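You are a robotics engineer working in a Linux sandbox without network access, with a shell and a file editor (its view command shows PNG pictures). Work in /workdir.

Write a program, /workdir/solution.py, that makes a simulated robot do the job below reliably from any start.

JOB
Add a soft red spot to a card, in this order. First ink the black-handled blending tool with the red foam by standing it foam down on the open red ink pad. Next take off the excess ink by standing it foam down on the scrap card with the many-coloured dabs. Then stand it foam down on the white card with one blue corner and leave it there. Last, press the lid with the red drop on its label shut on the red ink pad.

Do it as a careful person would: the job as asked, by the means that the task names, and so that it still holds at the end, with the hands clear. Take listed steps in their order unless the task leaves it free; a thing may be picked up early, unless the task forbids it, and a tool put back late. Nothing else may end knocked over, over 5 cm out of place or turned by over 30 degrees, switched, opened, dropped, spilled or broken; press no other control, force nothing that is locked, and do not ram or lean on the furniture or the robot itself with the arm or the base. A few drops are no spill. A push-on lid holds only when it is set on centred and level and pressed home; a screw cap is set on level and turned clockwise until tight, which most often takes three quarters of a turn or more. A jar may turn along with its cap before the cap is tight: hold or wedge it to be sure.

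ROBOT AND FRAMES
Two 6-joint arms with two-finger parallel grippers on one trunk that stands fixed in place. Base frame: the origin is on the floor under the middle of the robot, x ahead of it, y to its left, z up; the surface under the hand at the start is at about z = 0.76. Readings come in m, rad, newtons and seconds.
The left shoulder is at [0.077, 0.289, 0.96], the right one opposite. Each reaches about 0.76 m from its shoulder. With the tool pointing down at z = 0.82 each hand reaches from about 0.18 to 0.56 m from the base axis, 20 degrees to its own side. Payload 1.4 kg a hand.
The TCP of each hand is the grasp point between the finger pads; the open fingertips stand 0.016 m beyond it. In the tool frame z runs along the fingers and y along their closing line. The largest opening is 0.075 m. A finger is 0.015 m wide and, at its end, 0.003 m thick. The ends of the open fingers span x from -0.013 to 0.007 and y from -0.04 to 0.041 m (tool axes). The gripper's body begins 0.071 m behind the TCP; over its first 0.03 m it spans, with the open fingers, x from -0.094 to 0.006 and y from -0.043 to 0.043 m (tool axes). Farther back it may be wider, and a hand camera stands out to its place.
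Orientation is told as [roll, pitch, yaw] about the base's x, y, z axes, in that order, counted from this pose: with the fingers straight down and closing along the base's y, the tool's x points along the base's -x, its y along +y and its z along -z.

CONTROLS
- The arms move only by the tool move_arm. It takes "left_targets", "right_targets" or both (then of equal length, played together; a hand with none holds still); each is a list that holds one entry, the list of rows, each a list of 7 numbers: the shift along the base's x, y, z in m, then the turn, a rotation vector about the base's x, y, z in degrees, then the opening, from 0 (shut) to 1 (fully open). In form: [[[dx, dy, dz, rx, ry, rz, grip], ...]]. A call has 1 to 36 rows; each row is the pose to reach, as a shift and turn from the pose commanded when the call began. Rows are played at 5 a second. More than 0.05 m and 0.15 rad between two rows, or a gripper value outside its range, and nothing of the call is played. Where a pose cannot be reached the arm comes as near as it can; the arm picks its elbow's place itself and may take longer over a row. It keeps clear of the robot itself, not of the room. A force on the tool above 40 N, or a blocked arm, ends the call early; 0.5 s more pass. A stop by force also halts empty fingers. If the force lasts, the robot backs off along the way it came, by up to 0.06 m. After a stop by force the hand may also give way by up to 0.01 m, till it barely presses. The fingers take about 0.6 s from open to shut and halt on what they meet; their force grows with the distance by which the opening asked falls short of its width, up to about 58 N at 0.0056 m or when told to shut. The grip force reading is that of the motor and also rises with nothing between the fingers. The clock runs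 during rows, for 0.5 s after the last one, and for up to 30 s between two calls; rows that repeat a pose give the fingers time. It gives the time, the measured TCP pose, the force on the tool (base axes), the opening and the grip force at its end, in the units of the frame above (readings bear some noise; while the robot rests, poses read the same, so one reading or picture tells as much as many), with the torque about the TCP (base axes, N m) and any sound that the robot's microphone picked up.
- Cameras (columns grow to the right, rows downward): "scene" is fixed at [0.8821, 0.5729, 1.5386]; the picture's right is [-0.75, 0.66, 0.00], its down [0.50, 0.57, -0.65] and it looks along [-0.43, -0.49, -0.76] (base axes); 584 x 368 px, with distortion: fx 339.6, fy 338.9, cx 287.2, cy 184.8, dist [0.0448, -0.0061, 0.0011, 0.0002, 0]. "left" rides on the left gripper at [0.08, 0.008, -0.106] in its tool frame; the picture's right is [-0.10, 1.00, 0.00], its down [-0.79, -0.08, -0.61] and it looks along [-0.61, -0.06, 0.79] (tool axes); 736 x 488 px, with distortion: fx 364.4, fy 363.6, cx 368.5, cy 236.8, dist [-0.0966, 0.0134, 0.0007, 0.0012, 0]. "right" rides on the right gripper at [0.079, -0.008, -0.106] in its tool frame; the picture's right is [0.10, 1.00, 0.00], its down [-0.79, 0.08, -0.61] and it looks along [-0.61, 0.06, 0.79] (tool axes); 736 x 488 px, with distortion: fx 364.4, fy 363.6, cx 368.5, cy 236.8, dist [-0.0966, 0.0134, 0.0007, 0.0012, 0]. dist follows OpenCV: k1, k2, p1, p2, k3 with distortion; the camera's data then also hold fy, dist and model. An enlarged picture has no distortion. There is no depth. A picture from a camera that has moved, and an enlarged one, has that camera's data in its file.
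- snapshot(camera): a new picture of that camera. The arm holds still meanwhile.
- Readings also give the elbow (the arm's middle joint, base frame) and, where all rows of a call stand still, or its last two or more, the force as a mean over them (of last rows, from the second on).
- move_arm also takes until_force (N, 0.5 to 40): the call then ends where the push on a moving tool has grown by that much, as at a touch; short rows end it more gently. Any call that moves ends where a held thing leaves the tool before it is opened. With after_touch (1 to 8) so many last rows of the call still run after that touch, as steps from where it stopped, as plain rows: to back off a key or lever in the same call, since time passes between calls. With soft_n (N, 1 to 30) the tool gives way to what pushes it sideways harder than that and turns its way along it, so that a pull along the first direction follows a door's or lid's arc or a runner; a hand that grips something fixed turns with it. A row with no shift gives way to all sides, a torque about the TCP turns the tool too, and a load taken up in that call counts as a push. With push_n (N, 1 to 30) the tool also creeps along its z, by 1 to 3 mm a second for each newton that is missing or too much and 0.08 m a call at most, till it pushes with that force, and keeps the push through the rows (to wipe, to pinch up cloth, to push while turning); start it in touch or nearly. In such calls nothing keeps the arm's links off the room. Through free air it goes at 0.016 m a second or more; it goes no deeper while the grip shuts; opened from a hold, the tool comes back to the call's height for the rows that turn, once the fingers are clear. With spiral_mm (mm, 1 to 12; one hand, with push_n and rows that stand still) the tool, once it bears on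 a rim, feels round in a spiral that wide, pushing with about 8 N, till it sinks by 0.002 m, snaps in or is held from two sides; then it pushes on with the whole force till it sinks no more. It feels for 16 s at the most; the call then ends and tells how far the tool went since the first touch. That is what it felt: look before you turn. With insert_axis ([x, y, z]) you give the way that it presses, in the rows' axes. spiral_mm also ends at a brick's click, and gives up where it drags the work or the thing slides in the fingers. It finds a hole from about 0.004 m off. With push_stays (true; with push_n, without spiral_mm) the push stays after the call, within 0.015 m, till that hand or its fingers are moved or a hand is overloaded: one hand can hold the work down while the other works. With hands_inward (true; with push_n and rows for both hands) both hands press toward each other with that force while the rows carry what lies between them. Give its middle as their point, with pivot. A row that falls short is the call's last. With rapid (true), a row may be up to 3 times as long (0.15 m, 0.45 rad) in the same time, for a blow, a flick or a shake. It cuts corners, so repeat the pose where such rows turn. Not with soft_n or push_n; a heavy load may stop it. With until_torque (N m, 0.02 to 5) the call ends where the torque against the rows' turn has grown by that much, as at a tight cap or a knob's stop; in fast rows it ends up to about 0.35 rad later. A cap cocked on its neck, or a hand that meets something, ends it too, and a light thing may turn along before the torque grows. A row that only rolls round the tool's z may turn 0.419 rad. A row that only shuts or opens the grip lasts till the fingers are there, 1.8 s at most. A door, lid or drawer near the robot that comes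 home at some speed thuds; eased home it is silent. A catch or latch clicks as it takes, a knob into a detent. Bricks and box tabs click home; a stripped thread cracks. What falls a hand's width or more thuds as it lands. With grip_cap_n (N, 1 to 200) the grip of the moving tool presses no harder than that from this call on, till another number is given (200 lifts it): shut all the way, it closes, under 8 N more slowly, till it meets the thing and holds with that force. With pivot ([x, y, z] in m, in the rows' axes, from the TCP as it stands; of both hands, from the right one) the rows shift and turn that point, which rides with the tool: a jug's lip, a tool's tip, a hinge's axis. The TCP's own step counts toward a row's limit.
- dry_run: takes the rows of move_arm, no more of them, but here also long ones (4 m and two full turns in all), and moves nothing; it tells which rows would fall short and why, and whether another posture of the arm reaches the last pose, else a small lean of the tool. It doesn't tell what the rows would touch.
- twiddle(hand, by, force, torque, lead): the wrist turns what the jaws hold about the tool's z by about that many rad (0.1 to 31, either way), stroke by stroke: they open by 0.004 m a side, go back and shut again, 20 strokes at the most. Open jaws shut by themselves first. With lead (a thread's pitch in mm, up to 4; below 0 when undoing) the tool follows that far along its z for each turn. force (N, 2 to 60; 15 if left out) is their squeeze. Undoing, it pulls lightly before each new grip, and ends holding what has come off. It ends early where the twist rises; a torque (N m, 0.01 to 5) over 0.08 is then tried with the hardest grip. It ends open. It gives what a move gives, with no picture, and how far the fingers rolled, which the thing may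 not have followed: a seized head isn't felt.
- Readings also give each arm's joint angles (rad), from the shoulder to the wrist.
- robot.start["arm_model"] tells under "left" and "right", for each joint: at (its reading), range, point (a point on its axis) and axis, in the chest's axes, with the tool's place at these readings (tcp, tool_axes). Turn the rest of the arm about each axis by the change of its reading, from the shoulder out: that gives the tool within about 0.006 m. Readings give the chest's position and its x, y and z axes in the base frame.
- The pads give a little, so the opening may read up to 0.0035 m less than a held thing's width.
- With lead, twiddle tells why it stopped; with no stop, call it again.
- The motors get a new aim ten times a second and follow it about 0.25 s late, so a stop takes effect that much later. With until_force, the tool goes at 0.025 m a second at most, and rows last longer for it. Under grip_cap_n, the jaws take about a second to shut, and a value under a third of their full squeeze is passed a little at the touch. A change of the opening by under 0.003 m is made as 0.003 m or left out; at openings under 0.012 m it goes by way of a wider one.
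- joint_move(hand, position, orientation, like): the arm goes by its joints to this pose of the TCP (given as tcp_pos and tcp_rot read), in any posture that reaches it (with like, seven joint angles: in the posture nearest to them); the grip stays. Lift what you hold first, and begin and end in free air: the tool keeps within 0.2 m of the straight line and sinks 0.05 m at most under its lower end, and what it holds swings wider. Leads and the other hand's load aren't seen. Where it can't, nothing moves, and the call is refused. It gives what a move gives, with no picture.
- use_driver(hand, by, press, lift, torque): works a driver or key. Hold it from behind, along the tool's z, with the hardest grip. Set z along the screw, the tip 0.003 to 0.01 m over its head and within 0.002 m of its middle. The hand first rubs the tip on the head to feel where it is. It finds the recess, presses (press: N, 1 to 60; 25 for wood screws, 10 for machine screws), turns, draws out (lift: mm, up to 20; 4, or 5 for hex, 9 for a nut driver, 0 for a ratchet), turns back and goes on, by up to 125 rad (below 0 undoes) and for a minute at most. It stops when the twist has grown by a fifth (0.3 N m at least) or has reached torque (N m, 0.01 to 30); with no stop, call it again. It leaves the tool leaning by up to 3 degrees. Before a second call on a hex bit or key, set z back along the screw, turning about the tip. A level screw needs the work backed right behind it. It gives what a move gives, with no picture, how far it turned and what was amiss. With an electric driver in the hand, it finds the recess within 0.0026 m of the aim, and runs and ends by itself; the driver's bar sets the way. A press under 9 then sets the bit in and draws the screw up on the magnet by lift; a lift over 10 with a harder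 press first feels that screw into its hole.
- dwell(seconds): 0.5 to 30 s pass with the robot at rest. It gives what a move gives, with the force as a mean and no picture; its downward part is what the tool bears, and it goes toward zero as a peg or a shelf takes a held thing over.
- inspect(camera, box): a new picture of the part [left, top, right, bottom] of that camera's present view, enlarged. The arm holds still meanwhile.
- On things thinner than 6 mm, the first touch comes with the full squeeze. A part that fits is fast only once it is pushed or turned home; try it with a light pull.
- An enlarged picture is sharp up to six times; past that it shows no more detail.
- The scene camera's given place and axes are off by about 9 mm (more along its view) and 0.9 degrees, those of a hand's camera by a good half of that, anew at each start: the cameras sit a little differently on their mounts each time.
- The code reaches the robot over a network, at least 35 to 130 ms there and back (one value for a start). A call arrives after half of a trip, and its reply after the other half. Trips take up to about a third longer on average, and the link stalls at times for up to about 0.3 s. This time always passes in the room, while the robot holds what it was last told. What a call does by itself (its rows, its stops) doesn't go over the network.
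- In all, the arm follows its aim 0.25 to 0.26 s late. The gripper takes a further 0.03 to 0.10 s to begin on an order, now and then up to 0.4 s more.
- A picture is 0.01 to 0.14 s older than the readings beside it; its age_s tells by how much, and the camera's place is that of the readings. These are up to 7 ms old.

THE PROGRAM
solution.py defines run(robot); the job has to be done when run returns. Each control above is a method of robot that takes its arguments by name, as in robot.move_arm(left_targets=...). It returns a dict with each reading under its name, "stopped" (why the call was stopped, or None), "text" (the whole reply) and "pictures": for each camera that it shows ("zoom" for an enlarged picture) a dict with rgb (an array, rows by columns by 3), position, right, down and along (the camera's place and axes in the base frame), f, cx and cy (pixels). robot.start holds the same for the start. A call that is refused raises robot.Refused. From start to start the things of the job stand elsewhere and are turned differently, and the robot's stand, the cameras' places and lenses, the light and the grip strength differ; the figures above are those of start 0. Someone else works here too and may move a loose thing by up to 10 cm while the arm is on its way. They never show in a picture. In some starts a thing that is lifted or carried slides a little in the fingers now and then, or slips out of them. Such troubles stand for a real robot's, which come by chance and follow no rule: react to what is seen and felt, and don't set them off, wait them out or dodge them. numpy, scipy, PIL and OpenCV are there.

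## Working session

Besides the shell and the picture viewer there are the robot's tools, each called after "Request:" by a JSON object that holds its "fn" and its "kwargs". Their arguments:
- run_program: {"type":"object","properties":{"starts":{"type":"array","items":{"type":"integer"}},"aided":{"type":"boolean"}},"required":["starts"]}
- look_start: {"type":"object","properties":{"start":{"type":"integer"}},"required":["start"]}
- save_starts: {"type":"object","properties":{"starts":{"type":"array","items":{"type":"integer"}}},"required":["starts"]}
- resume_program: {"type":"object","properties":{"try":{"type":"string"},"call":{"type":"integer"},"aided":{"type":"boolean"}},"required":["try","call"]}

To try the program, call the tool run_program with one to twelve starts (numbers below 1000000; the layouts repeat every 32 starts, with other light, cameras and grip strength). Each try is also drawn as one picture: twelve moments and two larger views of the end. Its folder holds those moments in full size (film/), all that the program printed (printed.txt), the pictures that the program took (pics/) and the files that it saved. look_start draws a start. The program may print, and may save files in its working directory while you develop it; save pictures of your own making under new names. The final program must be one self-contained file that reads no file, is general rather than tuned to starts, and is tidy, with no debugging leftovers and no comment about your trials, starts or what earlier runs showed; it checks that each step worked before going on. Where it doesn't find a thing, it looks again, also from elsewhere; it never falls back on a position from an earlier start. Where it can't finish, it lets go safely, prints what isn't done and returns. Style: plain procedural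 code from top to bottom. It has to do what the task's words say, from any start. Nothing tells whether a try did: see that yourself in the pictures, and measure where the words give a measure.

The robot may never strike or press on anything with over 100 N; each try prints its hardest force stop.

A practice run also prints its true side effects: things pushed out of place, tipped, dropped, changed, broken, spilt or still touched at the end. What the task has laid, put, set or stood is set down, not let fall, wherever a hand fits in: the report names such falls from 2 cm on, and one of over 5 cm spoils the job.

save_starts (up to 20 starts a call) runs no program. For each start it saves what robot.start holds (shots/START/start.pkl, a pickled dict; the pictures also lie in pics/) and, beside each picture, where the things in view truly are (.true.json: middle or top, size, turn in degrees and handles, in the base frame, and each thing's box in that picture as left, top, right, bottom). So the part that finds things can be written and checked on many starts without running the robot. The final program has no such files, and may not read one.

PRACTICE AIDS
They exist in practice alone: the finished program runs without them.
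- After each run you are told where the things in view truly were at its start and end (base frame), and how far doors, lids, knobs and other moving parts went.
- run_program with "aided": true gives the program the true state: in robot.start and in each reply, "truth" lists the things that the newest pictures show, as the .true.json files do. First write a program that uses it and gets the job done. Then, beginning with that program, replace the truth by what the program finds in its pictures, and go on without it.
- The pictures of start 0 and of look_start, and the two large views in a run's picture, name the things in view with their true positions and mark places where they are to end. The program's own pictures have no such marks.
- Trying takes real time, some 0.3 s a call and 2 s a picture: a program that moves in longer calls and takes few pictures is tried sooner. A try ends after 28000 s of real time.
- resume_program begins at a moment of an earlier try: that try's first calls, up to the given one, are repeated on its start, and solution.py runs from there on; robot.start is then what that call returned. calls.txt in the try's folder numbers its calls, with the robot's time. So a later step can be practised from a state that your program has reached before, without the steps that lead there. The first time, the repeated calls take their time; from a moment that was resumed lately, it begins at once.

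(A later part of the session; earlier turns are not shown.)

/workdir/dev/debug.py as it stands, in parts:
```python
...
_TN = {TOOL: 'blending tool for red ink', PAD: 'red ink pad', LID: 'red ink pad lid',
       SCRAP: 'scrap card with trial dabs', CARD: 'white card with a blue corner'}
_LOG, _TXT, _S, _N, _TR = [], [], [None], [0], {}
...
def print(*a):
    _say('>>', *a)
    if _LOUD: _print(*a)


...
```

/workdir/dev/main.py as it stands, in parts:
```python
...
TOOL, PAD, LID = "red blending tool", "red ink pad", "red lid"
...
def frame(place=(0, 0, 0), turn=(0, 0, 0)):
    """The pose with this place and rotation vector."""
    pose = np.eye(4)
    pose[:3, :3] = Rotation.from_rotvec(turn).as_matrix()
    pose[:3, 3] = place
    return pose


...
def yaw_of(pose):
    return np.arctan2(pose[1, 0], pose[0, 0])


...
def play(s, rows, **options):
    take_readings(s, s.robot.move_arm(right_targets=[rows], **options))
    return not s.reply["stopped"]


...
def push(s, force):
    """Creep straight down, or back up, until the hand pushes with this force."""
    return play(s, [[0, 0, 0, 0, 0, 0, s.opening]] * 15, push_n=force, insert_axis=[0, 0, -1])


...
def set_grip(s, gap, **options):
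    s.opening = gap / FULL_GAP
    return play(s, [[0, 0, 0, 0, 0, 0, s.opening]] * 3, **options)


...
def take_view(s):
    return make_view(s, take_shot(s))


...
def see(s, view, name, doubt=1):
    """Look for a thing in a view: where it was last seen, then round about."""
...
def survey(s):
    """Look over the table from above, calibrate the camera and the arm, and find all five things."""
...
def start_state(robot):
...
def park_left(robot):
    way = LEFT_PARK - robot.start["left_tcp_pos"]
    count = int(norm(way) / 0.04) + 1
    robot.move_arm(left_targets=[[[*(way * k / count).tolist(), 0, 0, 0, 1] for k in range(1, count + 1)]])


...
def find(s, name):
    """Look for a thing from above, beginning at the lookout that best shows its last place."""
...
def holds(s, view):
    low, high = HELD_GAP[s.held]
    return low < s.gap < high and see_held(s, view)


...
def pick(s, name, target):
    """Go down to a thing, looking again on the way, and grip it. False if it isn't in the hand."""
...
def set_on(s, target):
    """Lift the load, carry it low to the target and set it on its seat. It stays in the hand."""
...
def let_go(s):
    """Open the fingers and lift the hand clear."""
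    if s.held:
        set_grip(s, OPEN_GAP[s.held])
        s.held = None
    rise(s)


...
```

```bash
cd /workdir; cat dev/exp.py; cat dev/debug.py; cat dev/lg.sh dev/mk.sh; for n in 1 2 3; do echo == $n; grep '>>\|heard\|stopped' runs/009_start$n/log.txt | cut -c1-220 | head -60; done
```

```text
_seat = seat_on
_OFF = [np.eye(4)]
def seat_on(s, name, target):
    return _seat(s, name, target) @ _OFF[0]

def run(robot):
    s = start_state(robot)
    park_left(robot)
    survey(s)
    x = place_of(s, PAD)[0]
    mode = 0 if x < 0.37 else 1 if x < 0.432 else 2
    for k in (8, 6, 4.5, 3, 2, 0):
        _OFF[0] = [frame((0, k / 1000, 0)), frame((k / 1000, 0, 0)), frame(turn=(0, 0, np.radians(k * 1.5)))][mode]
        print("offset", mode, k)
        find(s, PAD) if k == 8 else None
        placed = pick(s, LID, PAD) and set_on(s, PAD)
        let_go(s)
        print("placed", placed, _TR[_TN[LID]], _TR[_TN[PAD]])
        if see(s, take_view(s), LID) and placed and press_lid(s):
            see(s, take_view(s), LID)
            print("snapped", _TR[_TN[LID]], _TR[_TN[PAD]])
            return
        find(s, LID)


# ================================================================ development logging
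import pickle as _pickle, sys as _sys, traceback as _tb
_TN = {TOOL: 'blending tool for red ink', PAD: 'red ink pad', LID: 'red ink pad lid',
       SCRAP: 'scrap card with trial dabs', CARD: 'white card with a blue corner'}
_LOG, _TXT, _S, _N, _TR = [], [], [None], [0], {}
np.set_printoptions(precision=1, suppress=True, linewidth=200)
_print = print


def _say(*a):
    _TXT.append('%3d ' % _N[0] + ' '.join(str(x) for x in a))


def print(*a):
    _say('>>', *a)
    if _LOUD: _print(*a)


class _Robot:
    def __init__(self, r):
        self.r, self.start, self.Refused = r, r.start, r.Refused

    def __getattr__(self, name):
        def call(**kw):
            d = getattr(self.r, name)(**kw)
            _N[0] += 1
            keep = dict(d)
            keep['pictures'] = {k: {a: b for a, b in p.items() if a != 'rgb'} for k, p in d.get('pictures', {}).items()}
            _LOG.append((_N[0], name, kw, keep))
            for t in d.get('truth') or []:
                _TR[t['name']] = t
            f, chain = _sys._getframe(1), []
            while f and f.f_code.co_name not in ('run', '_run') and len(chain) < 6:
                chain.append(f.f_code.co_name); f = f.f_back
            who = '/'.join(c for c in chain[::-1] if c not in ('play', 'take_shot') and c[0] not in '<_')
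            if 'right_tcp_pos' in d and _S[0] is not None:
                s = _S[0]; read = tcp_pose(d['right_tcp_pos'], d['right_tcp_rot'])
                h = corrected(read, joint_effects(s, d['right_joint angles'], read) @ s.errors)
                rows = (kw.get('right_targets') or [[[0] * 7]])[0]
                _say('%-28s t%.0f' % (who, d['time_s']), 'tip', (apply(h, (0, 0, TIP_Z)) - (0, 0, TABLE_Z)) * 1000, 'd', np.array(rows[-1][:3]) * 1000,
                     'F', np.round(d['right_ft_force']), 'gap %.1f %.0fN' % (d['right_finger_gap'] * 1000, d['right_grip_force']),
                     {k: v for k, v in kw.items() if 'targets' not in k} or '', d['stopped'] or '',
                     *['%s=%s' % (k, v) for k, v in d.items() if 'sound' in k or 'short' in k or 'heard' in k])
            elif name != 'dry_run':
                _say(who, name)
            return d
        return call


_fit = fit_outline
def fit_outline(s, view, name, guess, free, doubt):
    sight = _fit(s, view, name, guess, free, doubt)
    _LOG.append((_N[0], 'fit', name, dict(guess=inv(camera(s, view.shot)) @ guess, pose=sight and sight.pose, gap=view.shot.gap, doubt=doubt,
                                          mount=s.mount, camera=camera(s, view.shot), grasp=s.grasp, held=s.held)))
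    if sight is None:
        _say('     no fit', name, (guess[:3, 3] - (0, 0, TABLE_Z)) * 1000)
    else:
        P = camera(s, view.shot) @ sight.pose; t = _TR.get(_TN[name])
        _say('     %-17s' % name, (P[:3, 3] - (0, 0, TABLE_Z)) * 1000, 'yaw %.1f tilt %.1f shown %.2f match %.2f' % (np.degrees(yaw_of(P)), tilt_of(P), sight.shown, sight.match),
             'inhand %s' % ((s.mount @ sight.pose)[:3, 3] * 1000) if s.held == name else '',
             '| true %s %s' % (np.round((np.array(t['centre']) - (0, 0, TABLE_Z)) * 1000), 'y%s t%s' % (t.get('yaw'), t.get('tilt'))) if t else '')
    return sight


_start_state = start_state
def start_state(robot):
    _S[0] = _start_state(robot)
    return _S[0]


_LOUD = False
_run = run
def run(robot):
    try:
        _run(_Robot(robot))
    except BaseException:
        _say(_tb.format_exc()); _print(_tb.format_exc()[-400:])
    finally:
        open('log.txt', 'w').write('\n'.join(_TXT) + '\n')
        _pickle.dump(({k: v for k, v in robot.start.items() if k != 'pictures'}, _LOG), open('log.pkl', 'wb'))
#!/bin/sh
# dev/lg.sh RUN from to : compact log
awk -v a=${2:-0} -v b=${3:-9999} '$1>=a && $1<=b || $1!~/^[0-9]+$/' /workdir/runs/$1/log.txt | grep -v 'snapshot$' | sed 's/stand_tool_on\///; s/shut_pad\///; s/\/move//; s/   */ /g; s/\[ /[/g; s/shown/sh/; s/match/m/; s/red blending //; s/red ink //; s/red //; s/; the commanded.*//' | cut -c1-190
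#!/bin/sh
cd /workdir; cat dev/main.py dev/debug.py > solution.py; python3 -c "import solution"
== 1
 15 >> offset 0 8
 56 >> placed True {'name': 'red ink pad lid', 'centre': [0.329, -0.149, 0.777], 'size': [0.096, 0.069, 0.014], 'yaw': 172.0, 'tilt': 11, 'foot_top_z': [0.763, 0.791]} {'name': 'red ink pad', 'centre': [0.33, -0.138, 0.7
 64 press_lid/push               t79 tip [ 332.8 -133.9   21.6] d [0 0 0] F [ 0. -1.  0.] gap 20.0 0N {'push_n': 30, 'insert_axis': [0, 0, -1]} stopped in row 12 (right hand): the force on the tool passed its limit at 40
 71 >> offset 0 6
110 >> placed True {'name': 'red ink pad lid', 'centre': [0.331, -0.145, 0.775], 'size': [0.096, 0.069, 0.014], 'yaw': 171.0, 'tilt': 6, 'foot_top_z': [0.765, 0.785]} {'name': 'red ink pad', 'centre': [0.332, -0.142, 0.7
118 press_lid/push               t145 tip [ 335.2 -131.6   22.4] d [0 0 0] F [-0. -0.  0.] gap 20.0 0N {'push_n': 30, 'insert_axis': [0, 0, -1]} stopped in row 11 (right hand): the force on the tool passed its limit at 4
125 >> offset 0 4.5
160 >> placed True {'name': 'red ink pad lid', 'centre': [0.335, -0.135, 0.776], 'size': [0.096, 0.069, 0.014], 'yaw': 170.0, 'tilt': 4, 'foot_top_z': [0.767, 0.785]} {'name': 'red ink pad', 'centre': [0.336, -0.132, 0.7
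169 press_lid/push               t208 tip [ 333.  -125.9   23. ] d [0 0 0] F [1. 0. 1.] gap 20.0 0N {'push_n': 30, 'insert_axis': [0, 0, -1]} stopped in row 11 (right hand): the force on the tool passed its limit at 40 N
176 >> offset 0 3
210 >> placed True {'name': 'red ink pad lid', 'centre': [0.339, -0.125, 0.776], 'size': [0.096, 0.069, 0.014], 'yaw': 168.0, 'tilt': 4, 'foot_top_z': [0.767, 0.785]} {'name': 'red ink pad', 'centre': [0.34, -0.122, 0.76
218 press_lid/push               t270 tip [ 342.6 -107.5   23.4] d [0 0 0] F [ 0. -1.  2.] gap 20.0 0N {'push_n': 30, 'insert_axis': [0, 0, -1]} stopped in row 15 (right hand): the force on the tool passed its limit at 4
225 >> offset 0 2
261 >> placed True {'name': 'red ink pad lid', 'centre': [0.344, -0.109, 0.773], 'size': [0.096, 0.069, 0.014], 'yaw': 167.0, 'tilt': 0, 'foot_top_z': [0.766, 0.78]} {'name': 'red ink pad', 'centre': [0.343, -0.109, 0.76
270 press_lid/push               t334 tip [ 343.4 -105.2   15.6] d [0 0 0] F [-1. -3. 28.] gap 20.0 1N {'push_n': 30, 'insert_axis': [0, 0, -1]}  heard=snap
275 >> snapped {'name': 'red ink pad lid', 'centre': [0.343, -0.109, 0.772], 'size': [0.096, 0.069, 0.014], 'yaw': 167.0, 'tilt': 0, 'foot_top_z': [0.765, 0.779]} {'name': 'red ink pad', 'centre': [0.343, -0.109, 0.768],
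== 2
 11 >> offset 1 8
 51 >> placed False {'name': 'red ink pad lid', 'centre': [0.414, -0.192, 0.777], 'size': [0.096, 0.069, 0.014], 'yaw': -104.0, 'tilt': 7, 'foot_top_z': [0.764, 0.79]} {'name': 'red ink pad', 'centre': [0.418, -0.183, 0.
 55 >> offset 1 6
 89 >> placed True {'name': 'red ink pad lid', 'centre': [0.413, -0.186, 0.775], 'size': [0.096, 0.069, 0.014], 'yaw': -105.0, 'tilt': 4, 'foot_top_z': [0.765, 0.785]} {'name': 'red ink pad', 'centre': [0.415, -0.183, 0.
105 >> offset 1 4.5
146 >> placed True {'name': 'red ink pad lid', 'centre': [0.409, -0.19, 0.777], 'size': [0.096, 0.069, 0.014], 'yaw': -106.0, 'tilt': 7, 'foot_top_z': [0.764, 0.79]} {'name': 'red ink pad', 'centre': [0.412, -0.184, 0.76
161 >> offset 1 3
184 set_on/lower/move            t206 tip [ 412.  -184.7   40.7] d [ 0.4 -3.5 -5. ] F [ 4.  2. -1.] gap 41.0 0N  stopped in row 2 (right hand): the held thing left the tool; the commanded pose is now the measured one
189 >> placed False {'name': 'red ink pad lid', 'centre': [0.398, -0.183, 0.775], 'size': [0.096, 0.069, 0.014], 'yaw': -102.0, 'tilt': 4, 'foot_top_z': [0.765, 0.785]} {'name': 'red ink pad', 'centre': [0.4, -0.18, 0.76
193 >> offset 1 2
229 >> placed True {'name': 'red ink pad lid', 'centre': [0.394, -0.186, 0.777], 'size': [0.096, 0.069, 0.014], 'yaw': -103.0, 'tilt': 7, 'foot_top_z': [0.764, 0.791]} {'name': 'red ink pad', 'centre': [0.399, -0.183, 0.
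245 >> offset 1 0
281 >> placed False {'name': 'red ink pad lid', 'centre': [0.384, -0.178, 0.773], 'size': [0.096, 0.069, 0.014], 'yaw': -100.0, 'tilt': 0, 'foot_top_z': [0.766, 0.78]} {'name': 'red ink pad', 'centre': [0.384, -0.178, 0.
== 3
 15 >> offset 2 8
 62 >> placed True {'name': 'red ink pad lid', 'centre': [0.444, -0.188, 0.782], 'size': [0.096, 0.069, 0.014], 'yaw': 175.0, 'tilt': 0, 'foot_top_z': [0.775, 0.789]} {'name': 'red ink pad', 'centre': [0.446, -0.186, 0.7
 78 >> offset 2 6
118 >> placed True {'name': 'red ink pad lid', 'centre': [0.443, -0.185, 0.782], 'size': [0.096, 0.069, 0.014], 'yaw': 172.0, 'tilt': 0, 'foot_top_z': [0.775, 0.789]} {'name': 'red ink pad', 'centre': [0.446, -0.186, 0.7
134 >> offset 2 4.5
176 >> placed True {'name': 'red ink pad lid', 'centre': [0.444, -0.184, 0.781], 'size': [0.096, 0.069, 0.014], 'yaw': 170.0, 'tilt': 4, 'foot_top_z': [0.77, 0.791]} {'name': 'red ink pad', 'centre': [0.446, -0.186, 0.76
192 >> offset 2 3
235 >> placed True {'name': 'red ink pad lid', 'centre': [0.446, -0.189, 0.776], 'size': [0.096, 0.069, 0.014], 'yaw': 164.0, 'tilt': 4, 'foot_top_z': [0.767, 0.785]} {'name': 'red ink pad', 'centre': [0.446, -0.186, 0.7
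244 press_lid/push               t310 tip [ 446.3 -183.2   15.4] d [0 0 0] F [-4. -2. 25.] gap 19.8 0N {'push_n': 30, 'insert_axis': [0, 0, -1]}  heard=snap
249 >> snapped {'name': 'red ink pad lid', 'centre': [0.445, -0.187, 0.772], 'size': [0.096, 0.069, 0.014], 'yaw': 164.0, 'tilt': 0, 'foot_top_z': [0.765, 0.779]} {'name': 'red ink pad', 'centre': [0.445, -0.187, 0.768],
```

```bash
cd /workdir; sed -n 345,400p dev/main.py; dev/lg.sh 009_start1 15 70
```

```text
        window = still[row - 60:row + 90, column - 70:column + 70]
        threshold = (np.percentile(window[-30:], 20) + np.median(window[:30])) / 2 + 3
        _, labels = cv2.connectedComponents((window < threshold).astype(np.uint8))
        rows, columns = np.nonzero(labels == np.bincount(labels[-1])[1:].argmax() + 1)
        tips.append((column - 70 + columns[rows <= rows.min() + 2].mean(), row - 60.5 + rows.min()))
    fit = least_squares(lambda by: (project(picture, apply(inv(shifted(s.told_mount, by)), TIP_MARKS))
                                    - tips).ravel(), np.zeros(3), x_scale=0.001)
    if np.abs(fit.fun).max() > 3 or norm(fit.x) > 0.03:
        return False
    s.mount = shifted(s.told_mount, fit.x)
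    return True


def calibrate_arm(s):
    """Fit the arm's errors so that flat things lie level on the table and stay where they are."""
    reads = np.array([sight.shot.read for sight in s.sights])
    effects = np.array([sight.shot.effects for sight in s.sights])
    in_hand = np.array([s.mount @ sight.pose for sight in s.sights])
    unturned = reads[:, :3, :3] @ in_hand[:, :3]
    ranges = np.array([[norm(sight.pose[:3, 3])] for sight in s.sights])
    names = [sight.name for sight in s.sights]
    earlier = [max((j for j in range(i) if names[j] == name), default=i) for i, name in enumerate(names)]
    usual = np.r_[np.full(6, 0.05), np.full(3, 0.02), np.full(3, 0.01)]

    def residuals(errors):
        error = effects @ errors
        turned = Rotation.from_rotvec(error[:, 3:]).as_matrix() @ unturned
        places = turned[:, :, 3] + reads[:, :3, 3] + error[:, :3]
        misfit = np.hstack([turned[:, :2, 2] / (0.005 + 0.1 * ranges ** 2),
                            (places[:, 2:] - TABLE_Z) / (0.01 * ranges),
                            (places - places[earlier])[:, :2] / (0.01 * (ranges + ranges[earlier]))])
        return np.r_[np.arcsinh(misfit).ravel(), errors / usual, error[:, :3].mean(0) / 0.008]

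    s.errors = least_squares(residuals, s.errors, x_scale=usual).x


def search(s, view, name, rest, around):
    """The pose, a shift and yaw of rest, at which the thing's colours match best near a place."""
    to_camera = inv(camera(s, view.shot))
    groups = [(view.layers[colour] & view.free, apply(rest, points)) for colour, points in COLOURS[name]]
    anchor = groups[0][1][0] * (1, 1, 0)
    grid = np.mgrid[0.1:0.8:0.0035, -0.8:0.3:0.0035, 0:1].reshape(3, -1).T
    if around is not None:
        grid = grid[norm((grid - around)[:, :2], axis=1) < 0.16]
    spots = apply(to_camera, grid + groups[0][1][0] - anchor)
    grid = grid[pixel_values(groups[0][0], project(view.picture, spots)) & (norm(spots, axis=1) < 0.55)]
    best, best_score = None, 0
    upright_tool = name == TOOL and tilt_of(rest) < 45
    for yaw in np.radians(np.arange(0, 1 if upright_tool else 360, 10)):
        turn = frame(turn=(0, 0, yaw)) @ frame(-anchor)
        places, scores = grid, np.zeros(len(grid))
        for layer, points in groups:
            pixels = project(view.picture, apply(to_camera, places[:, None] + apply(turn, points)))
            share = pixel_values(layer, pixels).mean(1)
            places, scores = places[share >= 0.5], (scores + share)[share >= 0.5]
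        if len(scores) and scores.max() > best_score:
 15 scrap card [449.8 -409.4 -0. ] yaw 8.7 tilt 0.7 sh 0.74 m 1.00 | true [450. -410. 1.] yNone tNone
 15 white card [536. -172.5 -1.4] yaw 0.6 tilt 0.4 sh 1.00 m 0.97 | true [539. -174. 1.] yNone tNone
 15 pad [326.7 -137.8 1.8] yaw 172.8 tilt 2.1 sh 0.47 m 1.00 | true [330. -138. 8.] y171.0 t0
 15 no fit lid [369.4 -5.8 0. ]
 15 tool [365. -320.6 -6.3] yaw 3.6 tilt 2.2 sh 1.00 m 0.89 | true [362. -324. 42.] y88.0 t0
 15 >> offset 0 8
 16 find/set_grip t19 tip [241.8 -478.4 200.6] d [0 0 0] F [-2. 3. -2.] gap 75.2 0N 
 17 find/travel t21 tip [266.6 -271.9 229.3] d [27.6 209.1 29.4] F [-1. -0. -0.] gap 75.2 0N 
 18 pad [328. -135.2 -1.3] yaw 171.6 tilt 0.4 sh 1.00 m 0.99 | true [330. -138. 8.] y171.0 t0
 20 pick/set_grip t23 tip [266.6 -271.9 229.6] d [0 0 0] F [-2. -1. -1.] gap 75.2 0N 
 21 pick/hover/travel t26 tip [369. -8.7 119.3] d [102. 266.6 -113.6] F [2. 2. 1.] gap 75.2 0N 
 22 pick/hover/settle t27 tip [367.9 -7.3 95.4] d [-0.4 2.9 -16.6] F [8. 7. 1.] gap 75.2 0N 
 23 lid [368.8 -4.5 2.9] yaw -89.0 tilt 0.2 sh 1.00 m 0.91 | true [370. -10. 7.] y-90.0 t0
 24 pick/lower t29 tip [369.4 0.7 80.1] d [0.1 3.6 -25. ] F [1. 0. 2.] gap 75.2 0N 
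 25 pick/lower t30 tip [365.3 -3.7 50.6] d [-0.8 -3.8 -25. ] F [-3. -4. -0.] gap 75.2 0N 
 26 pick/lower t32 tip [370.7 -0.5 37.8] d [2.9 0.2 -16.9] F [-1. -0. 2.] gap 75.2 0N 
 27 pick/lower t32 tip [368.8 -3.6 32.4] d [-2.2 -2.7 -4.1] F [3. 3. 0.] gap 75.2 0N 
 28 lid [369.5 -4.8 0.5] yaw -89.3 tilt 0.4 sh 1.00 m 0.99 | true [370. -10. 7.] y-90.0 t0
 29 pick/lower t34 tip [368. -4.3 22.4] d [0. -0.8 -8. ] F [-0. 0. 1.] gap 75.2 0N 
 30 pick/lower t35 tip [370.9 -4.1 16.4] d [1.7 -0.2 -8. ] F [-1. -0. 2.] gap 75.2 0N 
 31 pick/lower t36 tip [370.1 -4.8 9.2] d [-1.1 -0.2 -8. ] F [-1. -1. 2.] gap 75.2 0N 
 32 pick/lower t37 tip [369.1 -5.2 0.5] d [-0.4 0.5 -6.4] F [-2. -3. 2.] gap 75.2 0N 
 33 lid [369.4 -3.8 0. ] yaw -89.3 tilt 0.3 sh 1.00 m 0.96 | true [370. -10. 7.] y-90.0 t0
 34 pick/set_grip t39 tip [369.5 -4.5 0.7] d [0 0 0] F [3. 3. 2.] gap 68.0 18N {'grip_cap_n': 22} 
 35 lid [370.3 -3.8 -0.1] yaw -89.5 tilt 0.3 sh 0.90 m 0.99 inhand [-1.6 0.3 19.7] | true [371. -10. 7.] y-90.0 t0
 36 set_on/settle t41 tip [365.3 -9.5 25.9] d [-0.1 0.1 38.1] F [-1. -1. -2.] gap 68.0 18N 
 37 set_on/settle t42 tip [369.5 -5.3 38.2] d [4.8 3.7 12.8] F [0. -0. -2.] gap 68.0 17N 
 38 lid [370.2 -4.5 37.3] yaw -89.6 tilt 0.3 sh 0.90 m 0.96 inhand [-1.7 0.3 19.8] | true [371. -10. 43.] y-90.0 t0
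 39 set_on/glance_at t46 tip [341. -55.5 46. ] d [-31.6 -53.1 0.7] F [7. 6. -2.] gap 68.0 18N 
 40 lid [342.9 -55.1 45. ] yaw 172.0 tilt 1.4 sh 0.90 m 0.95 inhand [-1.7 0.2 19.7] | true [340. -58. 52.] y171.0 t2
 40 pad [333.7 -134.3 -1.3] yaw 172.0 tilt 0.8 sh 0.74 m 1.00 | true [330. -138. 8.] y171.0 t0
 41 set_on/settle t48 tip [333.3 -141.9 40.7] d [-10.1 -87.6 -7. ] F [3. 3. -2.] gap 68.0 18N 
 42 lid [335.3 -141.4 39.8] yaw 171.4 tilt 0.8 sh 0.90 m 0.94 inhand [-1.9 0.3 19.8] | true [331. -144. 48.] y171.0 t1
 43 set_on/lower t49 tip [330.3 -142.8 37. ] d [-2.5 -0.9 -5. ] F [1. 2. -1.] gap 68.0 17N 
 44 set_on/lower t50 tip [331.3 -141.8 35.3] d [0.5 0.7 -5. ] F [0. -0. 1.] gap 68.0 18N 
 45 set_on/lower t51 tip [328.9 -142.6 29.4] d [-0.5 -0.3 -5. ] F [-3. -1. 0.] gap 68.0 18N 
 46 set_on/lower t52 tip [333. -141.3 25.7] d [1.7 0.4 -5. ] F [-2. -1. 1.] gap 68.0 18N 
 47 set_on/lower t53 tip [333. -141.4 22.1] d [-2.2 -1. -5. ] F [-0. 0. 2.] gap 68.0 18N 
 48 set_on/lower t54 tip [330.5 -143.5 16.6] d [-2.2 -0.8 -5. ] F [-0. 0. 2.] gap 68.0 17N 
 49 set_on/lower t55 tip [331.1 -142.8 14.4] d [0.2 1.2 -5. ] F [-1. -0. 4.] gap 68.0 18N 
 50 set_on/lower t56 tip [331. -142. 14.2] d [-0.5 0.5 -5. ] F [0. -1. 6.] gap 68.0 18N 
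 51 set_on/lower t56 tip [331. -142. 13.9] d [-0.3 -0.3 -5. ] F [-0. -1. 10.] gap 68.0 17N 
 52 set_on/lower t58 tip [330.6 -141.6 11.4] d [-0.3 -0.3 -5. ] F [2. -2. 11.] gap 68.0 19N 
 53 set_on/push t61 tip [330.6 -141.7 11.9] d [0 0 0] F [1. -1. 6.] gap 68.0 18N {'push_n': 2, 'insert_axis': [0, 0, -1]} 
 54 lid [333.1 -141.2 11.4] yaw 171.9 tilt 2.3 sh 0.89 m 0.85 inhand [-2.3 0.3 19.2] | true [329. -146. 21.] y171.0 t2
 55 let_go/set_grip t63 tip [329.5 -141.8 7.5] d [0 0 0] F [0. -1. 2.] gap 75.2 0N 
 56 let_go/rise t65 tip [325.5 -143.8 105.8] d [0. 0. 108.5] F [0. -1. -2.] gap 75.2 0N 
 56 >> placed True {'name': 'pad lid', 'centre': [0.329, -0.149, 0.777], 'size': [0.096, 0.069, 0.014], 'yaw': 172.0, 'tilt': 11, 'foot_top_z': [0.763, 0.791]} {'name': 'ink pad', 'centre': 
 57 no fit lid [333.1 -141.2 11.4]
 57 no fit lid [333.6 -146.2 0. ]
 57 lid [330.3 -143.3 9.6] yaw 172.9 tilt 12.1 sh 1.00 m 0.78 | true [329. -149. 17.] y172.0 t11
 58 press_lid/set_grip t70 tip [326. -144.1 108.3] d [0 0 0] F [2. 1. -0.] gap 20.0 0N 
 59 press_lid/lower t71 tip [332.9 -141.9 85.7] d [4.3 0.8 -30. ] F [1. 0. 1.] gap 20.0 0N 
 60 press_lid/lower t73 tip [330.4 -143.3 55.7] d [-2.3 -1.3 -30. ] F [-0. 1. 1.] gap 20.0 0N 
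 61 press_lid/lower t74 tip [331.3 -142.4 45.9] d [-0.1 -0.1 -10. ] F [-0. 0. 1.] gap 20.0 0N 
 62 press_lid/lower t75 tip [329.9 -143.8 35.4] d [-0.9 -0.8 -10. ] F [0. 0. 2.] gap 20.0 0N 
 63 press_lid/lower t76 tip [330.4 -142.8 27.9] d [0.3 0.5 -7.8] F [-0. 0. 2.] gap 20.0 0N 
 64 press_lid/push t79 tip [332.8 -133.9 21.6] d [0 0 0] F [0. -1. 0.] gap 20.0 0N {'push_n': 30, 'insert_axis': [0, 0, -1]} stopped in row 12 (right hand): the force on the tool passed its 
 65 press_lid/push t83 tip [336.2 -132.6 20.5] d [0 0 0] F [1. 0. 4.] gap 20.0 0N {'push_n': 1, 'insert_axis': [0, 0, -1]} 
 66 press_lid/rise t84 tip [332.2 -134.8 101.9] d [0. 0. 95.6] F [1. -0. -3.] gap 20.0 0N 
 67 press_lid/rise t85 tip [332.1 -134.7 117. ] d [0. 0. 14.1] F [-0. -1. -3.] gap 20.0 0N 
 68 press_lid/set_grip t87 tip [332.3 -134.8 117.8] d [0 0 0] F [-1. -2. -1.] gap 75.2 0N 
 69 find/set_grip t88 tip [332.3 -134.7 117.9] d [0 0 0] F [-0. -1. -2.] gap 75.2 0N 
 70 find/travel t90 tip [272.6 -267.4 229.7] d [-63.1 -134.1 112.2] F [1. 1. -3.] gap 75.2 0N 
```

```bash
cd /workdir; dev/lg.sh 009_start1 225 280; echo; dev/lg.sh 009_start2 245 290
```

```text
225 no fit lid [339. -122.2 10.9]
225 lid [348.9 -103. 7. ] yaw 168.0 tilt 6.3 sh 1.00 m 0.90 | true [347. -108. 15.] y167.0 t6
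225 >> offset 0 2
227 pick/set_grip t282 tip [330.9 -118. 218.6] d [0 0 0] F [0. -0. -1.] gap 75.2 0N 
228 pick/hover/travel t284 tip [350.9 -102.9 128. ] d [19.2 13.6 -102.5] F [-0. 1. 2.] gap 75.2 0N 
229 pick/hover/settle t286 tip [348.5 -104. 109.8] d [-1.6 -0.4 -18.5] F [-1. 1. 2.] gap 75.2 0N 
230 lid [347.6 -104.5 8.4] yaw 167.6 tilt 6.4 sh 1.00 m 1.00 | true [347. -108. 15.] y167.0 t6
231 pick/lower t287 tip [348.3 -105.4 84.8] d [-1. -1.4 -25. ] F [0. 0. 2.] gap 75.2 0N 
232 pick/lower t289 tip [346.8 -104.7 58.9] d [-0.6 0.5 -25. ] F [3. 2. 0.] gap 75.2 0N 
233 pick/lower t290 tip [348.1 -104.1 41.9] d [0.7 0. -18. ] F [-2. -1. 1.] gap 75.2 0N 
234 lid [347.8 -104.5 7.7] yaw 167.6 tilt 6.1 sh 1.00 m 0.97 | true [347. -108. 15.] y167.0 t6
235 pick/lower t291 tip [348. -104.7 34.4] d [-0.7 -0.7 -8. ] F [0. -0. 2.] gap 75.2 0N 
236 pick/lower t292 tip [347.2 -105. 25.7] d [-0.2 -0. -8. ] F [-0. -1. 1.] gap 75.2 0N 
237 pick/lower t293 tip [348.7 -105. 17.5] d [0.6 0.1 -8. ] F [1. -0. 2.] gap 75.2 0N 
238 pick/lower t294 tip [346.8 -105.2 9.7] d [-0.7 0.2 -7.4] F [0. -1. 1.] gap 75.2 0N 
239 lid [347.5 -103.9 7.4] yaw 167.7 tilt 5.8 sh 1.00 m 0.89 | true [347. -108. 15.] y167.0 t6
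240 pick/set_grip t296 tip [346.3 -104.9 9.5] d [0 0 0] F [-1. -2. 2.] gap 68.0 18N {'grip_cap_n': 22} 
241 lid [347.2 -104.7 8.4] yaw 167.5 tilt 3.9 sh 0.90 m 0.86 inhand [-0.3 0.3 20. ] | true [346. -109. 16.] y167.0 t4
242 set_on/settle t297 tip [340.8 -107.9 29.2] d [0. 1.4 29.8] F [-1. -1. -2.] gap 68.0 17N 
243 set_on/settle t298 tip [348.4 -104.9 39.8] d [5.6 2.9 9.8] F [2. 0. -2.] gap 68.0 18N 
244 lid [348.6 -104.3 38.6] yaw 167.2 tilt 0.2 sh 0.90 m 0.96 inhand [-0.1 0.2 19.9] | true [348. -108. 46.] y167.0 t1
245 set_on/glance_at t300 tip [360.4 -35.5 46.6] d [9.4 68.4 -0.6] F [-3. -3. 0.] gap 68.0 18N 
246 lid [360.7 -34.9 45.7] yaw 168.7 tilt 1.1 sh 0.90 m 0.96 inhand [-0.1 0.2 19.8] | true [361. -39. 53.] y168.0 t2
246 no fit pad [341.5 -117.1 0. ]
246 pad [343.9 -105.5 -0.1] yaw -12.3 tilt 0.3 sh 0.75 m 0.99 | true [344. -109. 8.] y167.0 t0
247 set_on/settle t302 tip [342.4 -103. 32.5] d [-16.1 -68.5 -7.7] F [3. 3. -1.] gap 68.0 18N 
248 lid [343. -102.6 31.7] yaw 167.5 tilt 1.0 sh 0.90 m 0.89 inhand [-0.3 0.3 20. ] | true [341. -105. 39.] y167.0 t1
249 set_on/lower t303 tip [343.9 -104.1 28.2] d [1.1 -1.2 -5. ] F [3. 3. -1.] gap 68.0 18N 
250 set_on/lower t304 tip [344.6 -103.8 26.7] d [0.2 0.3 -5. ] F [1. 1. 0.] gap 68.0 19N 
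251 set_on/lower t305 tip [344.1 -104.2 24.2] d [-0.6 0.2 -5. ] F [-2. -1. 1.] gap 68.0 18N 
252 set_on/lower t306 tip [345.5 -103.2 20.2] d [-0.1 0.5 -5. ] F [-0. -1. 2.] gap 68.0 18N 
253 set_on/lower t307 tip [343.9 -103.8 14.6] d [-1.5 -0.5 -5. ] F [-1. -1. 2.] gap 68.0 18N 
254 set_on/lower t308 tip [344.8 -103.1 11.4] d [0. 0.1 -5. ] F [2. 1. 3.] gap 68.0 17N 
255 set_on/lower t309 tip [344.5 -102.8 11.2] d [-0.8 -0.6 -1.9] F [1. 1. 4.] gap 68.0 18N 
256 set_on/lower t310 tip [344.3 -102.7 10.9] d [-0.5 -0.9 -1.7] F [-2. -1. 3.] gap 68.0 17N 
257 set_on/push t313 tip [344.4 -102.5 10.8] d [0 0 0] F [-1. -1. 5.] gap 68.0 18N {'push_n': 2, 'insert_axis': [0, 0, -1]} 
258 lid [345. -102. 9.7] yaw 167.6 tilt 0.7 sh 0.90 m 0.84 inhand [-0.4 0.3 20.1] | true [344. -105. 18.] y167.0 t0
259 let_go/set_grip t315 tip [344.1 -103.2 8.4] d [0 0 0] F [-1. -1. 3.] gap 75.2 0N 
260 let_go/rise t317 tip [338.4 -106.3 102.1] d [0. 0. 107.6] F [0. 0. -2.] gap 75.2 0N 
261 let_go/rise t318 tip [339.8 -106.2 116.9] d [0. 0. 13.9] F [2. -0. -1.] gap 75.2 0N 
261 >> placed True {'name': 'pad lid', 'centre': [0.344, -0.109, 0.773], 'size': [0.096, 0.069, 0.014], 'yaw': 167.0, 'tilt': 0, 'foot_top_z': [0.766, 0.78]} {'name': 'ink pad', 'centre': [0
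262 lid [343.5 -106. 6.4] yaw 167.6 tilt 1.2 sh 1.00 m 0.89 | true [344. -109. 13.] y167.0 t0
263 press_lid/set_grip t322 tip [340.9 -105.9 119.4] d [0 0 0] F [1. 1. -0.] gap 20.0 0N 
264 press_lid/lower t324 tip [345.4 -103.4 97.6] d [2.9 0.1 -30. ] F [0. 0. 1.] gap 20.0 0N 
265 press_lid/lower t325 tip [343.4 -106. 67.1] d [-1.5 -2.4 -30. ] F [-0. 0. 1.] gap 20.0 0N 
266 press_lid/lower t327 tip [343.5 -105.4 50.3] d [-0. -0. -16.7] F [-0. 0. 1.] gap 20.0 0N 
267 press_lid/lower t328 tip [344. -105.8 40.5] d [-0.1 -0.6 -10. ] F [-0. 1. 2.] gap 20.0 0N 
268 press_lid/lower t329 tip [342.9 -107.3 29.7] d [-0.5 -0.1 -10. ] F [1. 0. 1.] gap 20.0 0N 
269 press_lid/lower t330 tip [344.1 -106.5 24.6] d [0.6 1.1 -5.2] F [-0. -0. 2.] gap 20.0 0N 
270 press_lid/push t334 tip [343.4 -105.2 15.6] d [0 0 0] F [-1. -3. 28.] gap 20.0 1N {'push_n': 30, 'insert_axis': [0, 0, -1]} heard=snap
271 press_lid/push t337 tip [343.5 -105.2 17.6] d [0 0 0] F [3. 1. 6.] gap 20.0 1N {'push_n': 1, 'insert_axis': [0, 0, -1]} 
272 press_lid/rise t339 tip [339.3 -109.8 99.1] d [0. 0. 98.4] F [1. -1. -1.] gap 20.0 0N 
273 press_lid/rise t340 tip [339.4 -109.8 117.4] d [0. 0. 16.9] F [-0. -1. -2.] gap 20.0 0N 
274 press_lid/set_grip t342 tip [340.7 -110.3 118.1] d [0 0 0] F [1. -1. -2.] gap 75.2 0N 
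275 lid [342.8 -105.8 5.5] yaw 167.5 tilt 1.3 sh 1.00 m 0.93 | true [343. -109. 12.] y167.0 t0
275 >> snapped {'name': 'pad lid', 'centre': [0.343, -0.109, 0.772], 'size': [0.096, 0.069, 0.014], 'yaw': 167.0, 'tilt': 0, 'foot_top_z': [0.765, 0.779]} {'name': 'ink pad', 'centre': [0.34

245 lid [395.5 -183.7 9.4] yaw -103.8 tilt 5.9 sh 1.00 m 0.92 | true [394. -186. 17.] y-103.0 t7
245 >> offset 1 0
247 pick/set_grip t282 tip [331.8 -120.7 217.2] d [0 0 0] F [0. -0. -2.] gap 74.9 0N 
248 pick/hover/travel t284 tip [394.5 -180.4 128. ] d [63.1 -62.8 -101.1] F [-1. -1. 1.] gap 74.9 0N 
249 pick/hover/settle t285 tip [394.7 -182.5 111.5] d [1. -2.9 -16.1] F [-0. 0. 1.] gap 74.9 0N 
250 lid [396.2 -184.3 10.3] yaw -103.7 tilt 6.2 sh 1.00 m 0.81 | true [394. -186. 17.] y-103.0 t7
251 pick/lower t286 tip [395.3 -184.7 86.3] d [0.1 -1.7 -25. ] F [1. -0. 1.] gap 74.9 0N 
252 pick/lower t288 tip [398. -184.2 62.1] d [0.6 0.4 -25. ] F [1. 0. 1.] gap 74.9 0N 
253 pick/lower t289 tip [395.7 -185. 43.1] d [-2. -0.2 -19.3] F [0. -0. 2.] gap 74.9 0N 
254 lid [395.4 -182.5 10.2] yaw -103.5 tilt 6.5 sh 1.00 m 0.93 | true [394. -186. 17.] y-103.0 t7
255 pick/lower t290 tip [394.6 -184. 34.5] d [-1.3 1.9 -8. ] F [0. -1. 1.] gap 74.9 0N 
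256 pick/lower t291 tip [396. -182.9 26.2] d [0.6 1.4 -8. ] F [-0. -2. 2.] gap 74.9 0N 
257 pick/lower t292 tip [395.4 -182.8 19.8] d [-0.8 0.3 -8. ] F [-0. 0. 3.] gap 74.9 0N 
258 pick/lower t293 tip [393.3 -183. 11.4] d [-0.2 0.2 -7.1] F [-1. -1. 2.] gap 74.9 0N 
259 lid [395.1 -182.1 9.8] yaw -103.6 tilt 6.6 sh 1.00 m 0.90 | true [394. -186. 17.] y-103.0 t7
260 pick/set_grip t294 tip [393.2 -182.6 11.3] d [0 0 0] F [-2. -1. 3.] gap 68.3 18N {'grip_cap_n': 22} 
261 lid [394.2 -181.3 9.6] yaw -103.7 tilt 6.6 sh 0.91 m 0.90 inhand [-1.1 0.2 20.9] | true [393. -186. 17.] y-103.0 t7
262 set_on/settle t296 tip [392.4 -182.3 37.2] d [2.3 0.7 28.6] F [-1. 0. 0.] gap 68.3 18N 
263 lid [393.3 -181. 35.4] yaw -103.1 tilt 0.1 sh 0.91 m 0.86 inhand [-1. 0.1 20.9] | true [394. -183. 43.] y-102.0 t0
264 set_on/glance_at t298 tip [316.4 -165. 36.6] d [-77.7 20.5 2.6] F [4. 1. -2.] gap 68.3 19N 
265 lid [317.2 -163.8 35. ] yaw -103.6 tilt 0.8 sh 0.91 m 0.91 inhand [-1.1 0.2 21. ] | true [318. -168. 42.] y-103.0 t1
265 pad [394.8 -178.7 -0.3] yaw -103.9 tilt 0.4 sh 0.69 m 0.96 | true [396. -183. 8.] y77.0 t0
266 set_on/settle t300 tip [392.8 -175.2 43.2] d [77.4 -15.1 3. ] F [-5. -2. -0.] gap 68.3 19N 
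267 lid [393.6 -174.2 41.7] yaw -103.5 tilt 0.8 sh 0.91 m 0.92 inhand [-1.1 0.2 20.9] | true [394. -176. 49.] y-103.0 t1
268 set_on/lower t301 tip [393.5 -180.3 38.2] d [1.4 -4.4 -5. ] F [-4. -2. -1.] gap 68.3 19N 
269 set_on/lower t302 tip [393.9 -180.8 33.7] d [1.3 0.5 -5. ] F [-4. -1. 0.] gap 68.3 19N 
270 set_on/lower t303 tip [395.1 -179.8 28.6] d [0.7 0.9 -5. ] F [-2. -0. 0.] gap 68.3 19N 
271 set_on/lower t304 tip [397.6 -178.5 25.2] d [-0.5 0. -5. ] F [0. 1. 1.] gap 68.3 19N 
272 set_on/lower t305 tip [394.9 -180.1 20.3] d [-2.7 -1.2 -5. ] F [0. 1. 1.] gap 68.3 18N 
273 set_on/lower t306 tip [392. -181.1 13.2] d [-0. 0.4 -5. ] F [-2. -1. 1.] gap 68.3 19N 
274 set_on/lower t306 tip [394.8 -179.7 12. ] d [2.5 1.2 -2.8] F [-2. -1. 2.] gap 68.3 18N 
275 set_on/lower t308 tip [394.9 -179.7 11.9] d [-0.1 -0.1 -1.7] F [0. -0. 3.] gap 68.3 19N 
276 set_on/lower t308 tip [395.1 -180.1 11.8] d [-0.2 -0.1 -1.6] F [0. -0. 3.] gap 68.3 19N 
277 set_on/push t312 tip [395.5 -180.2 8.6] d [0 0 0] F [0. 0. 5.] gap 68.3 18N {'push_n': 2, 'insert_axis': [0, 0, -1]} 
278 no fit lid [396.2 -178.6 6.9]
279 let_go/set_grip t313 tip [397.4 -179.1 6.3] d [0 0 0] F [-1. 0. 3.] gap 74.9 0N 
280 let_go/rise t315 tip [392.6 -181.3 103.8] d [0. 0. 109.7] F [-0. -0. -2.] gap 74.9 0N 
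281 let_go/rise t316 tip [392.6 -180.9 115.6] d [0. 0. 12.2] F [4. 2. -1.] gap 74.9 0N 
281 >> placed False {'name': 'pad lid', 'centre': [0.384, -0.178, 0.773], 'size': [0.096, 0.069, 0.014], 'yaw': -100.0, 'tilt': 0, 'foot_top_z': [0.766, 0.78]} {'name': 'ink pad', 'centre': 
282 no fit lid [393.6 -174.2 41.7]
282 lid [384.2 -176.2 7.2] yaw -100.9 tilt 1.8 sh 1.00 m 0.80 | true [384. -178. 13.] y-100.0 t0
283 find/set_grip t318 tip [392.6 -181.3 115.6] d [0 0 0] F [1. 1. -2.] gap 74.9 0N 
284 find/travel t320 tip [332.6 -121.1 218.7] d [-64.4 60.2 104.4] F [-1. -1. -2.] gap 74.9 0N 
285 lid [384.1 -175.8 6.2] yaw -101.3 tilt 0.8 sh 1.00 m 0.94 | true [384. -178. 13.] y-100.0 t0
```

```bash
cd /workdir; dev/lg.sh 009_start2 172 190; echo; dev/lg.sh 009_start2 208 232
```

```text
172 pick/lower t195 tip [415.1 -185.8 26.5] d [3. 2.1 -8. ] F [3. -0. 1.] gap 74.9 0N 
173 pick/lower t196 tip [413. -187.7 21. ] d [-2.9 -1. -8. ] F [-2. -0. 2.] gap 74.9 0N 
174 pick/lower t197 tip [413.2 -186.3 13.5] d [-1. 0.9 -8. ] F [-2. -2. 1.] gap 74.9 0N 
175 lid [412.3 -184.8 9.9] yaw -106.6 tilt 6.9 sh 0.98 m 0.91 | true [411. -190. 17.] y-106.0 t7
176 pick/set_grip t199 tip [413.1 -186.1 13.4] d [0 0 0] F [-0. 0. 2.] gap 68.3 19N {'grip_cap_n': 22} 
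177 lid [414. -185.5 9.9] yaw -107.0 tilt 7.0 sh 0.92 m 0.88 inhand [0.1 0.2 22.9] | true [413. -191. 17.] y-107.0 t7
178 set_on/settle t200 tip [410.3 -186. 39.4] d [0.9 2.6 28.2] F [-6. -4. 0.] gap 68.3 19N 
179 lid [410.8 -186. 36.1] yaw -106.8 tilt 0.4 sh 0.92 m 0.89 inhand [0.3 0.2 22.7] | true [411. -189. 44.] y-107.0 t1
180 set_on/glance_at t202 tip [332.4 -163.6 37.9] d [-78. 23.2 1.9] F [4. 0. -3.] gap 68.3 19N 
181 lid [332.7 -163.7 34.4] yaw -106.3 tilt 1.1 sh 0.92 m 0.94 inhand [0.2 0.2 22.8] | true [333. -168. 42.] y-106.0 t1
181 pad [413.1 -180.7 -0.3] yaw -107.1 tilt 0.5 sh 0.80 m 0.89 | true [414. -185. 8.] y73.0 t0
182 set_on/settle t204 tip [411.7 -180.4 45.4] d [79. -20.4 3.5] F [-4. -0. -1.] gap 68.3 20N 
183 lid [412. -180.5 41.7] yaw -107.5 tilt 1.0 sh 0.92 m 0.89 inhand [0.2 0.2 22.8] | true [411. -182. 49.] y-107.0 t1
184 set_on/lower t206 tip [412. -184.7 40.7] d [0.4 -3.5 -5. ] F [4. 2. -1.] gap 41.0 0N stopped in row 2 (right hand): the held thing left the tool
185 set_on/push t209 tip [414.6 -184. 24.1] d [0 0 0] F [-0. 1. 4.] gap 0.0 32N {'push_n': 2, 'insert_axis': [0, 0, -1]} 
187 let_go/set_grip t211 tip [417.4 -184.3 23. ] d [0 0 0] F [-0. 0. 3.] gap 74.5 0N 
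188 let_go/rise t213 tip [409.8 -188.3 99.7] d [0. 0. 93.1] F [0. 2. -2.] gap 74.5 0N 
189 let_go/rise t214 tip [410.9 -188. 116.5] d [0. 0. 16.3] F [-1. -0. -2.] gap 74.5 0N 
189 >> placed False {'name': 'pad lid', 'centre': [0.398, -0.183, 0.775], 'size': [0.096, 0.069, 0.014], 'yaw': -102.0, 'tilt': 4, 'foot_top_z': [0.765, 0.785]} {'name': 'ink pad', 'centre':
190 no fit lid [412. -180.5 41.7]
190 lid [398.3 -181.2 8. ] yaw -103.3 tilt 3.1 sh 1.00 m 0.77 | true [398. -183. 15.] y-102.0 t4

208 pick/set_grip t232 tip [398.3 -180.7 8.6] d [0 0 0] F [-2. -0. 0.] gap 68.3 20N {'grip_cap_n': 22} 
209 lid [399. -180.5 7.2] yaw -103.3 tilt 3.7 sh 0.91 m 0.90 inhand [-0.1 0.1 20.5] | true [398. -183. 15.] y-102.0 t4
210 set_on/settle t233 tip [393.4 -184.3 30.6] d [0.4 1.3 30.8] F [1. 0. -2.] gap 68.3 20N 
211 set_on/settle t234 tip [399.6 -180.1 39.8] d [5.3 3.7 8.9] F [-2. -0. -1.] gap 68.3 20N 
212 lid [400.2 -180.2 38.6] yaw -103.3 tilt 0.4 sh 0.91 m 0.87 inhand [0. 0.2 20.3] | true [400. -183. 46.] y-103.0 t1
213 set_on/glance_at t236 tip [334. -158.1 41.5] d [-69.3 22.2 -0.6] F [2. 0. -1.] gap 68.3 20N 
214 lid [334.5 -158. 40.2] yaw -107.5 tilt 0.3 sh 0.91 m 0.89 inhand [-0. 0.2 20.4] | true [335. -162. 48.] y-107.0 t0
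214 pad [398.4 -179.5 -0.1] yaw -103.3 tilt 0.3 sh 0.66 m 0.97 | true [399. -183. 8.] y77.0 t0
215 set_on/settle t238 tip [397.3 -179.6 44.9] d [63.5 -23.4 -2.2] F [-4. -2. 0.] gap 68.3 21N 
216 lid [397.9 -179.5 43.7] yaw -103.4 tilt 0.8 sh 0.91 m 0.87 inhand [-0. 0.2 20.3] | true [397. -181. 51.] y-102.0 t1
217 set_on/lower t239 tip [396. -181.9 39.8] d [0.4 -1.9 -5. ] F [-3. 0. -1.] gap 68.3 21N 
218 set_on/lower t240 tip [397.7 -182.4 35.3] d [2.1 0.4 -5. ] F [-4. -1. -0.] gap 68.3 20N 
219 set_on/lower t241 tip [397.8 -181.7 30.1] d [0.4 1. -5. ] F [-3. -2. 1.] gap 68.3 20N 
220 set_on/lower t242 tip [402.1 -179.3 27. ] d [0.2 0.3 -5. ] F [-1. 0. 2.] gap 68.3 20N 
221 set_on/lower t243 tip [399.8 -181. 21.3] d [-3.8 -2.1 -5. ] F [0. 1. 1.] gap 68.3 21N 
222 set_on/lower t244 tip [398.1 -181.4 17.5] d [-1.7 -0.4 -5. ] F [-1. -0. 2.] gap 68.3 21N 
223 set_on/lower t245 tip [395.7 -182.2 11.4] d [0.1 -0. -5. ] F [-2. -1. 1.] gap 68.3 21N 
224 set_on/lower t246 tip [396.3 -182.1 11.4] d [2.3 0.7 -1.5] F [-3. -2. 2.] gap 68.3 20N 
225 set_on/push t249 tip [396.4 -181.8 11. ] d [0 0 0] F [-4. -2. 5.] gap 68.3 20N {'push_n': 2, 'insert_axis': [0, 0, -1]} 
226 lid [397. -181.7 9.9] yaw -103.4 tilt 0.4 sh 0.91 m 0.90 inhand [-0. 0.2 20.3] | true [397. -184. 18.] y-103.0 t0
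227 let_go/set_grip t251 tip [400.6 -180.1 8.7] d [0 0 0] F [-2. -0. 3.] gap 74.9 0N 
228 let_go/rise t253 tip [395.2 -183.2 102.8] d [0. 0. 107.3] F [-0. 0. -2.] gap 74.9 0N 
229 let_go/rise t254 tip [395.4 -183.4 115.8] d [0. 0. 13.2] F [1. 1. -2.] gap 74.9 0N 
229 >> placed True {'name': 'pad lid', 'centre': [0.394, -0.186, 0.777], 'size': [0.096, 0.069, 0.014], 'yaw': -103.0, 'tilt': 7, 'foot_top_z': [0.764, 0.791]} {'name': 'ink pad', 'centre': 
230 no fit lid [397. -181.7 9.9]
230 no fit lid [394.7 -181.4 0. ]
230 lid [394.8 -184.2 11.1] yaw -103.4 tilt 6.4 sh 1.00 m 0.84 | true [394. -186. 17.] y-103.0 t7
231 press_lid/set_grip t258 tip [397.3 -182.5 118.2] d [0 0 0] F [4. 2. 0.] gap 19.9 0N 
232 press_lid/lower t259 tip [395.6 -183.8 95.2] d [-2.6 -1.6 -30. ] F [3. 2. 1.] gap 19.9 0N 
```

```bash
cd /workdir; cat > dev/exp.py <<'EOF'

_seat = seat_on
_OFF = [np.eye(4)]
def seat_on(s, name, target):
    return _seat(s, name, target) @ _OFF[0]

def run(robot):
    s = start_state(robot)
    park_left(robot)
    survey(s)
    rng = np.random.default_rng(int(1e4 * robot.start["right_tcp_pos"][0]))
    a = rng.uniform(0, 6.28)
    _OFF[0] = frame((0.003 * np.cos(a), 0.003 * np.sin(a), 0), (0, 0, np.radians(rng.uniform(-1.5, 1.5))))
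    print("offset", _OFF[0][:2, 3] * 1000, np.degrees(yaw_of(_OFF[0])))
    find(s, PAD)
    placed = pick(s, LID, PAD) and set_on(s, PAD)
    print("placed", placed, _TR[_TN[LID]]['centre'], _TR[_TN[PAD]]['centre'])
    set_grip(s, 0, grip_cap_n=45)
    holds(s, take_view(s))
    play(s, [[0, 0, 0, 0, 0, 0, 0]] * 5, push_n=26, spiral_mm=5, insert_axis=[0, 0, -1])
    print(s.reply["text"][:900], list(s.reply))
    holds(s, take_view(s))
    push(s, 1)
    let_go(s)
    see(s, take_view(s), LID)
    print("end", _TR[_TN[LID]]['centre'], _TR[_TN[PAD]]['centre'])
EOF
cat dev/mkx.sh; sh dev/mkx.sh
```

```text
#!/bin/sh
cd /workdir; cat dev/main.py dev/exp.py dev/debug.py > solution.py; python3 -c "import solution"
```

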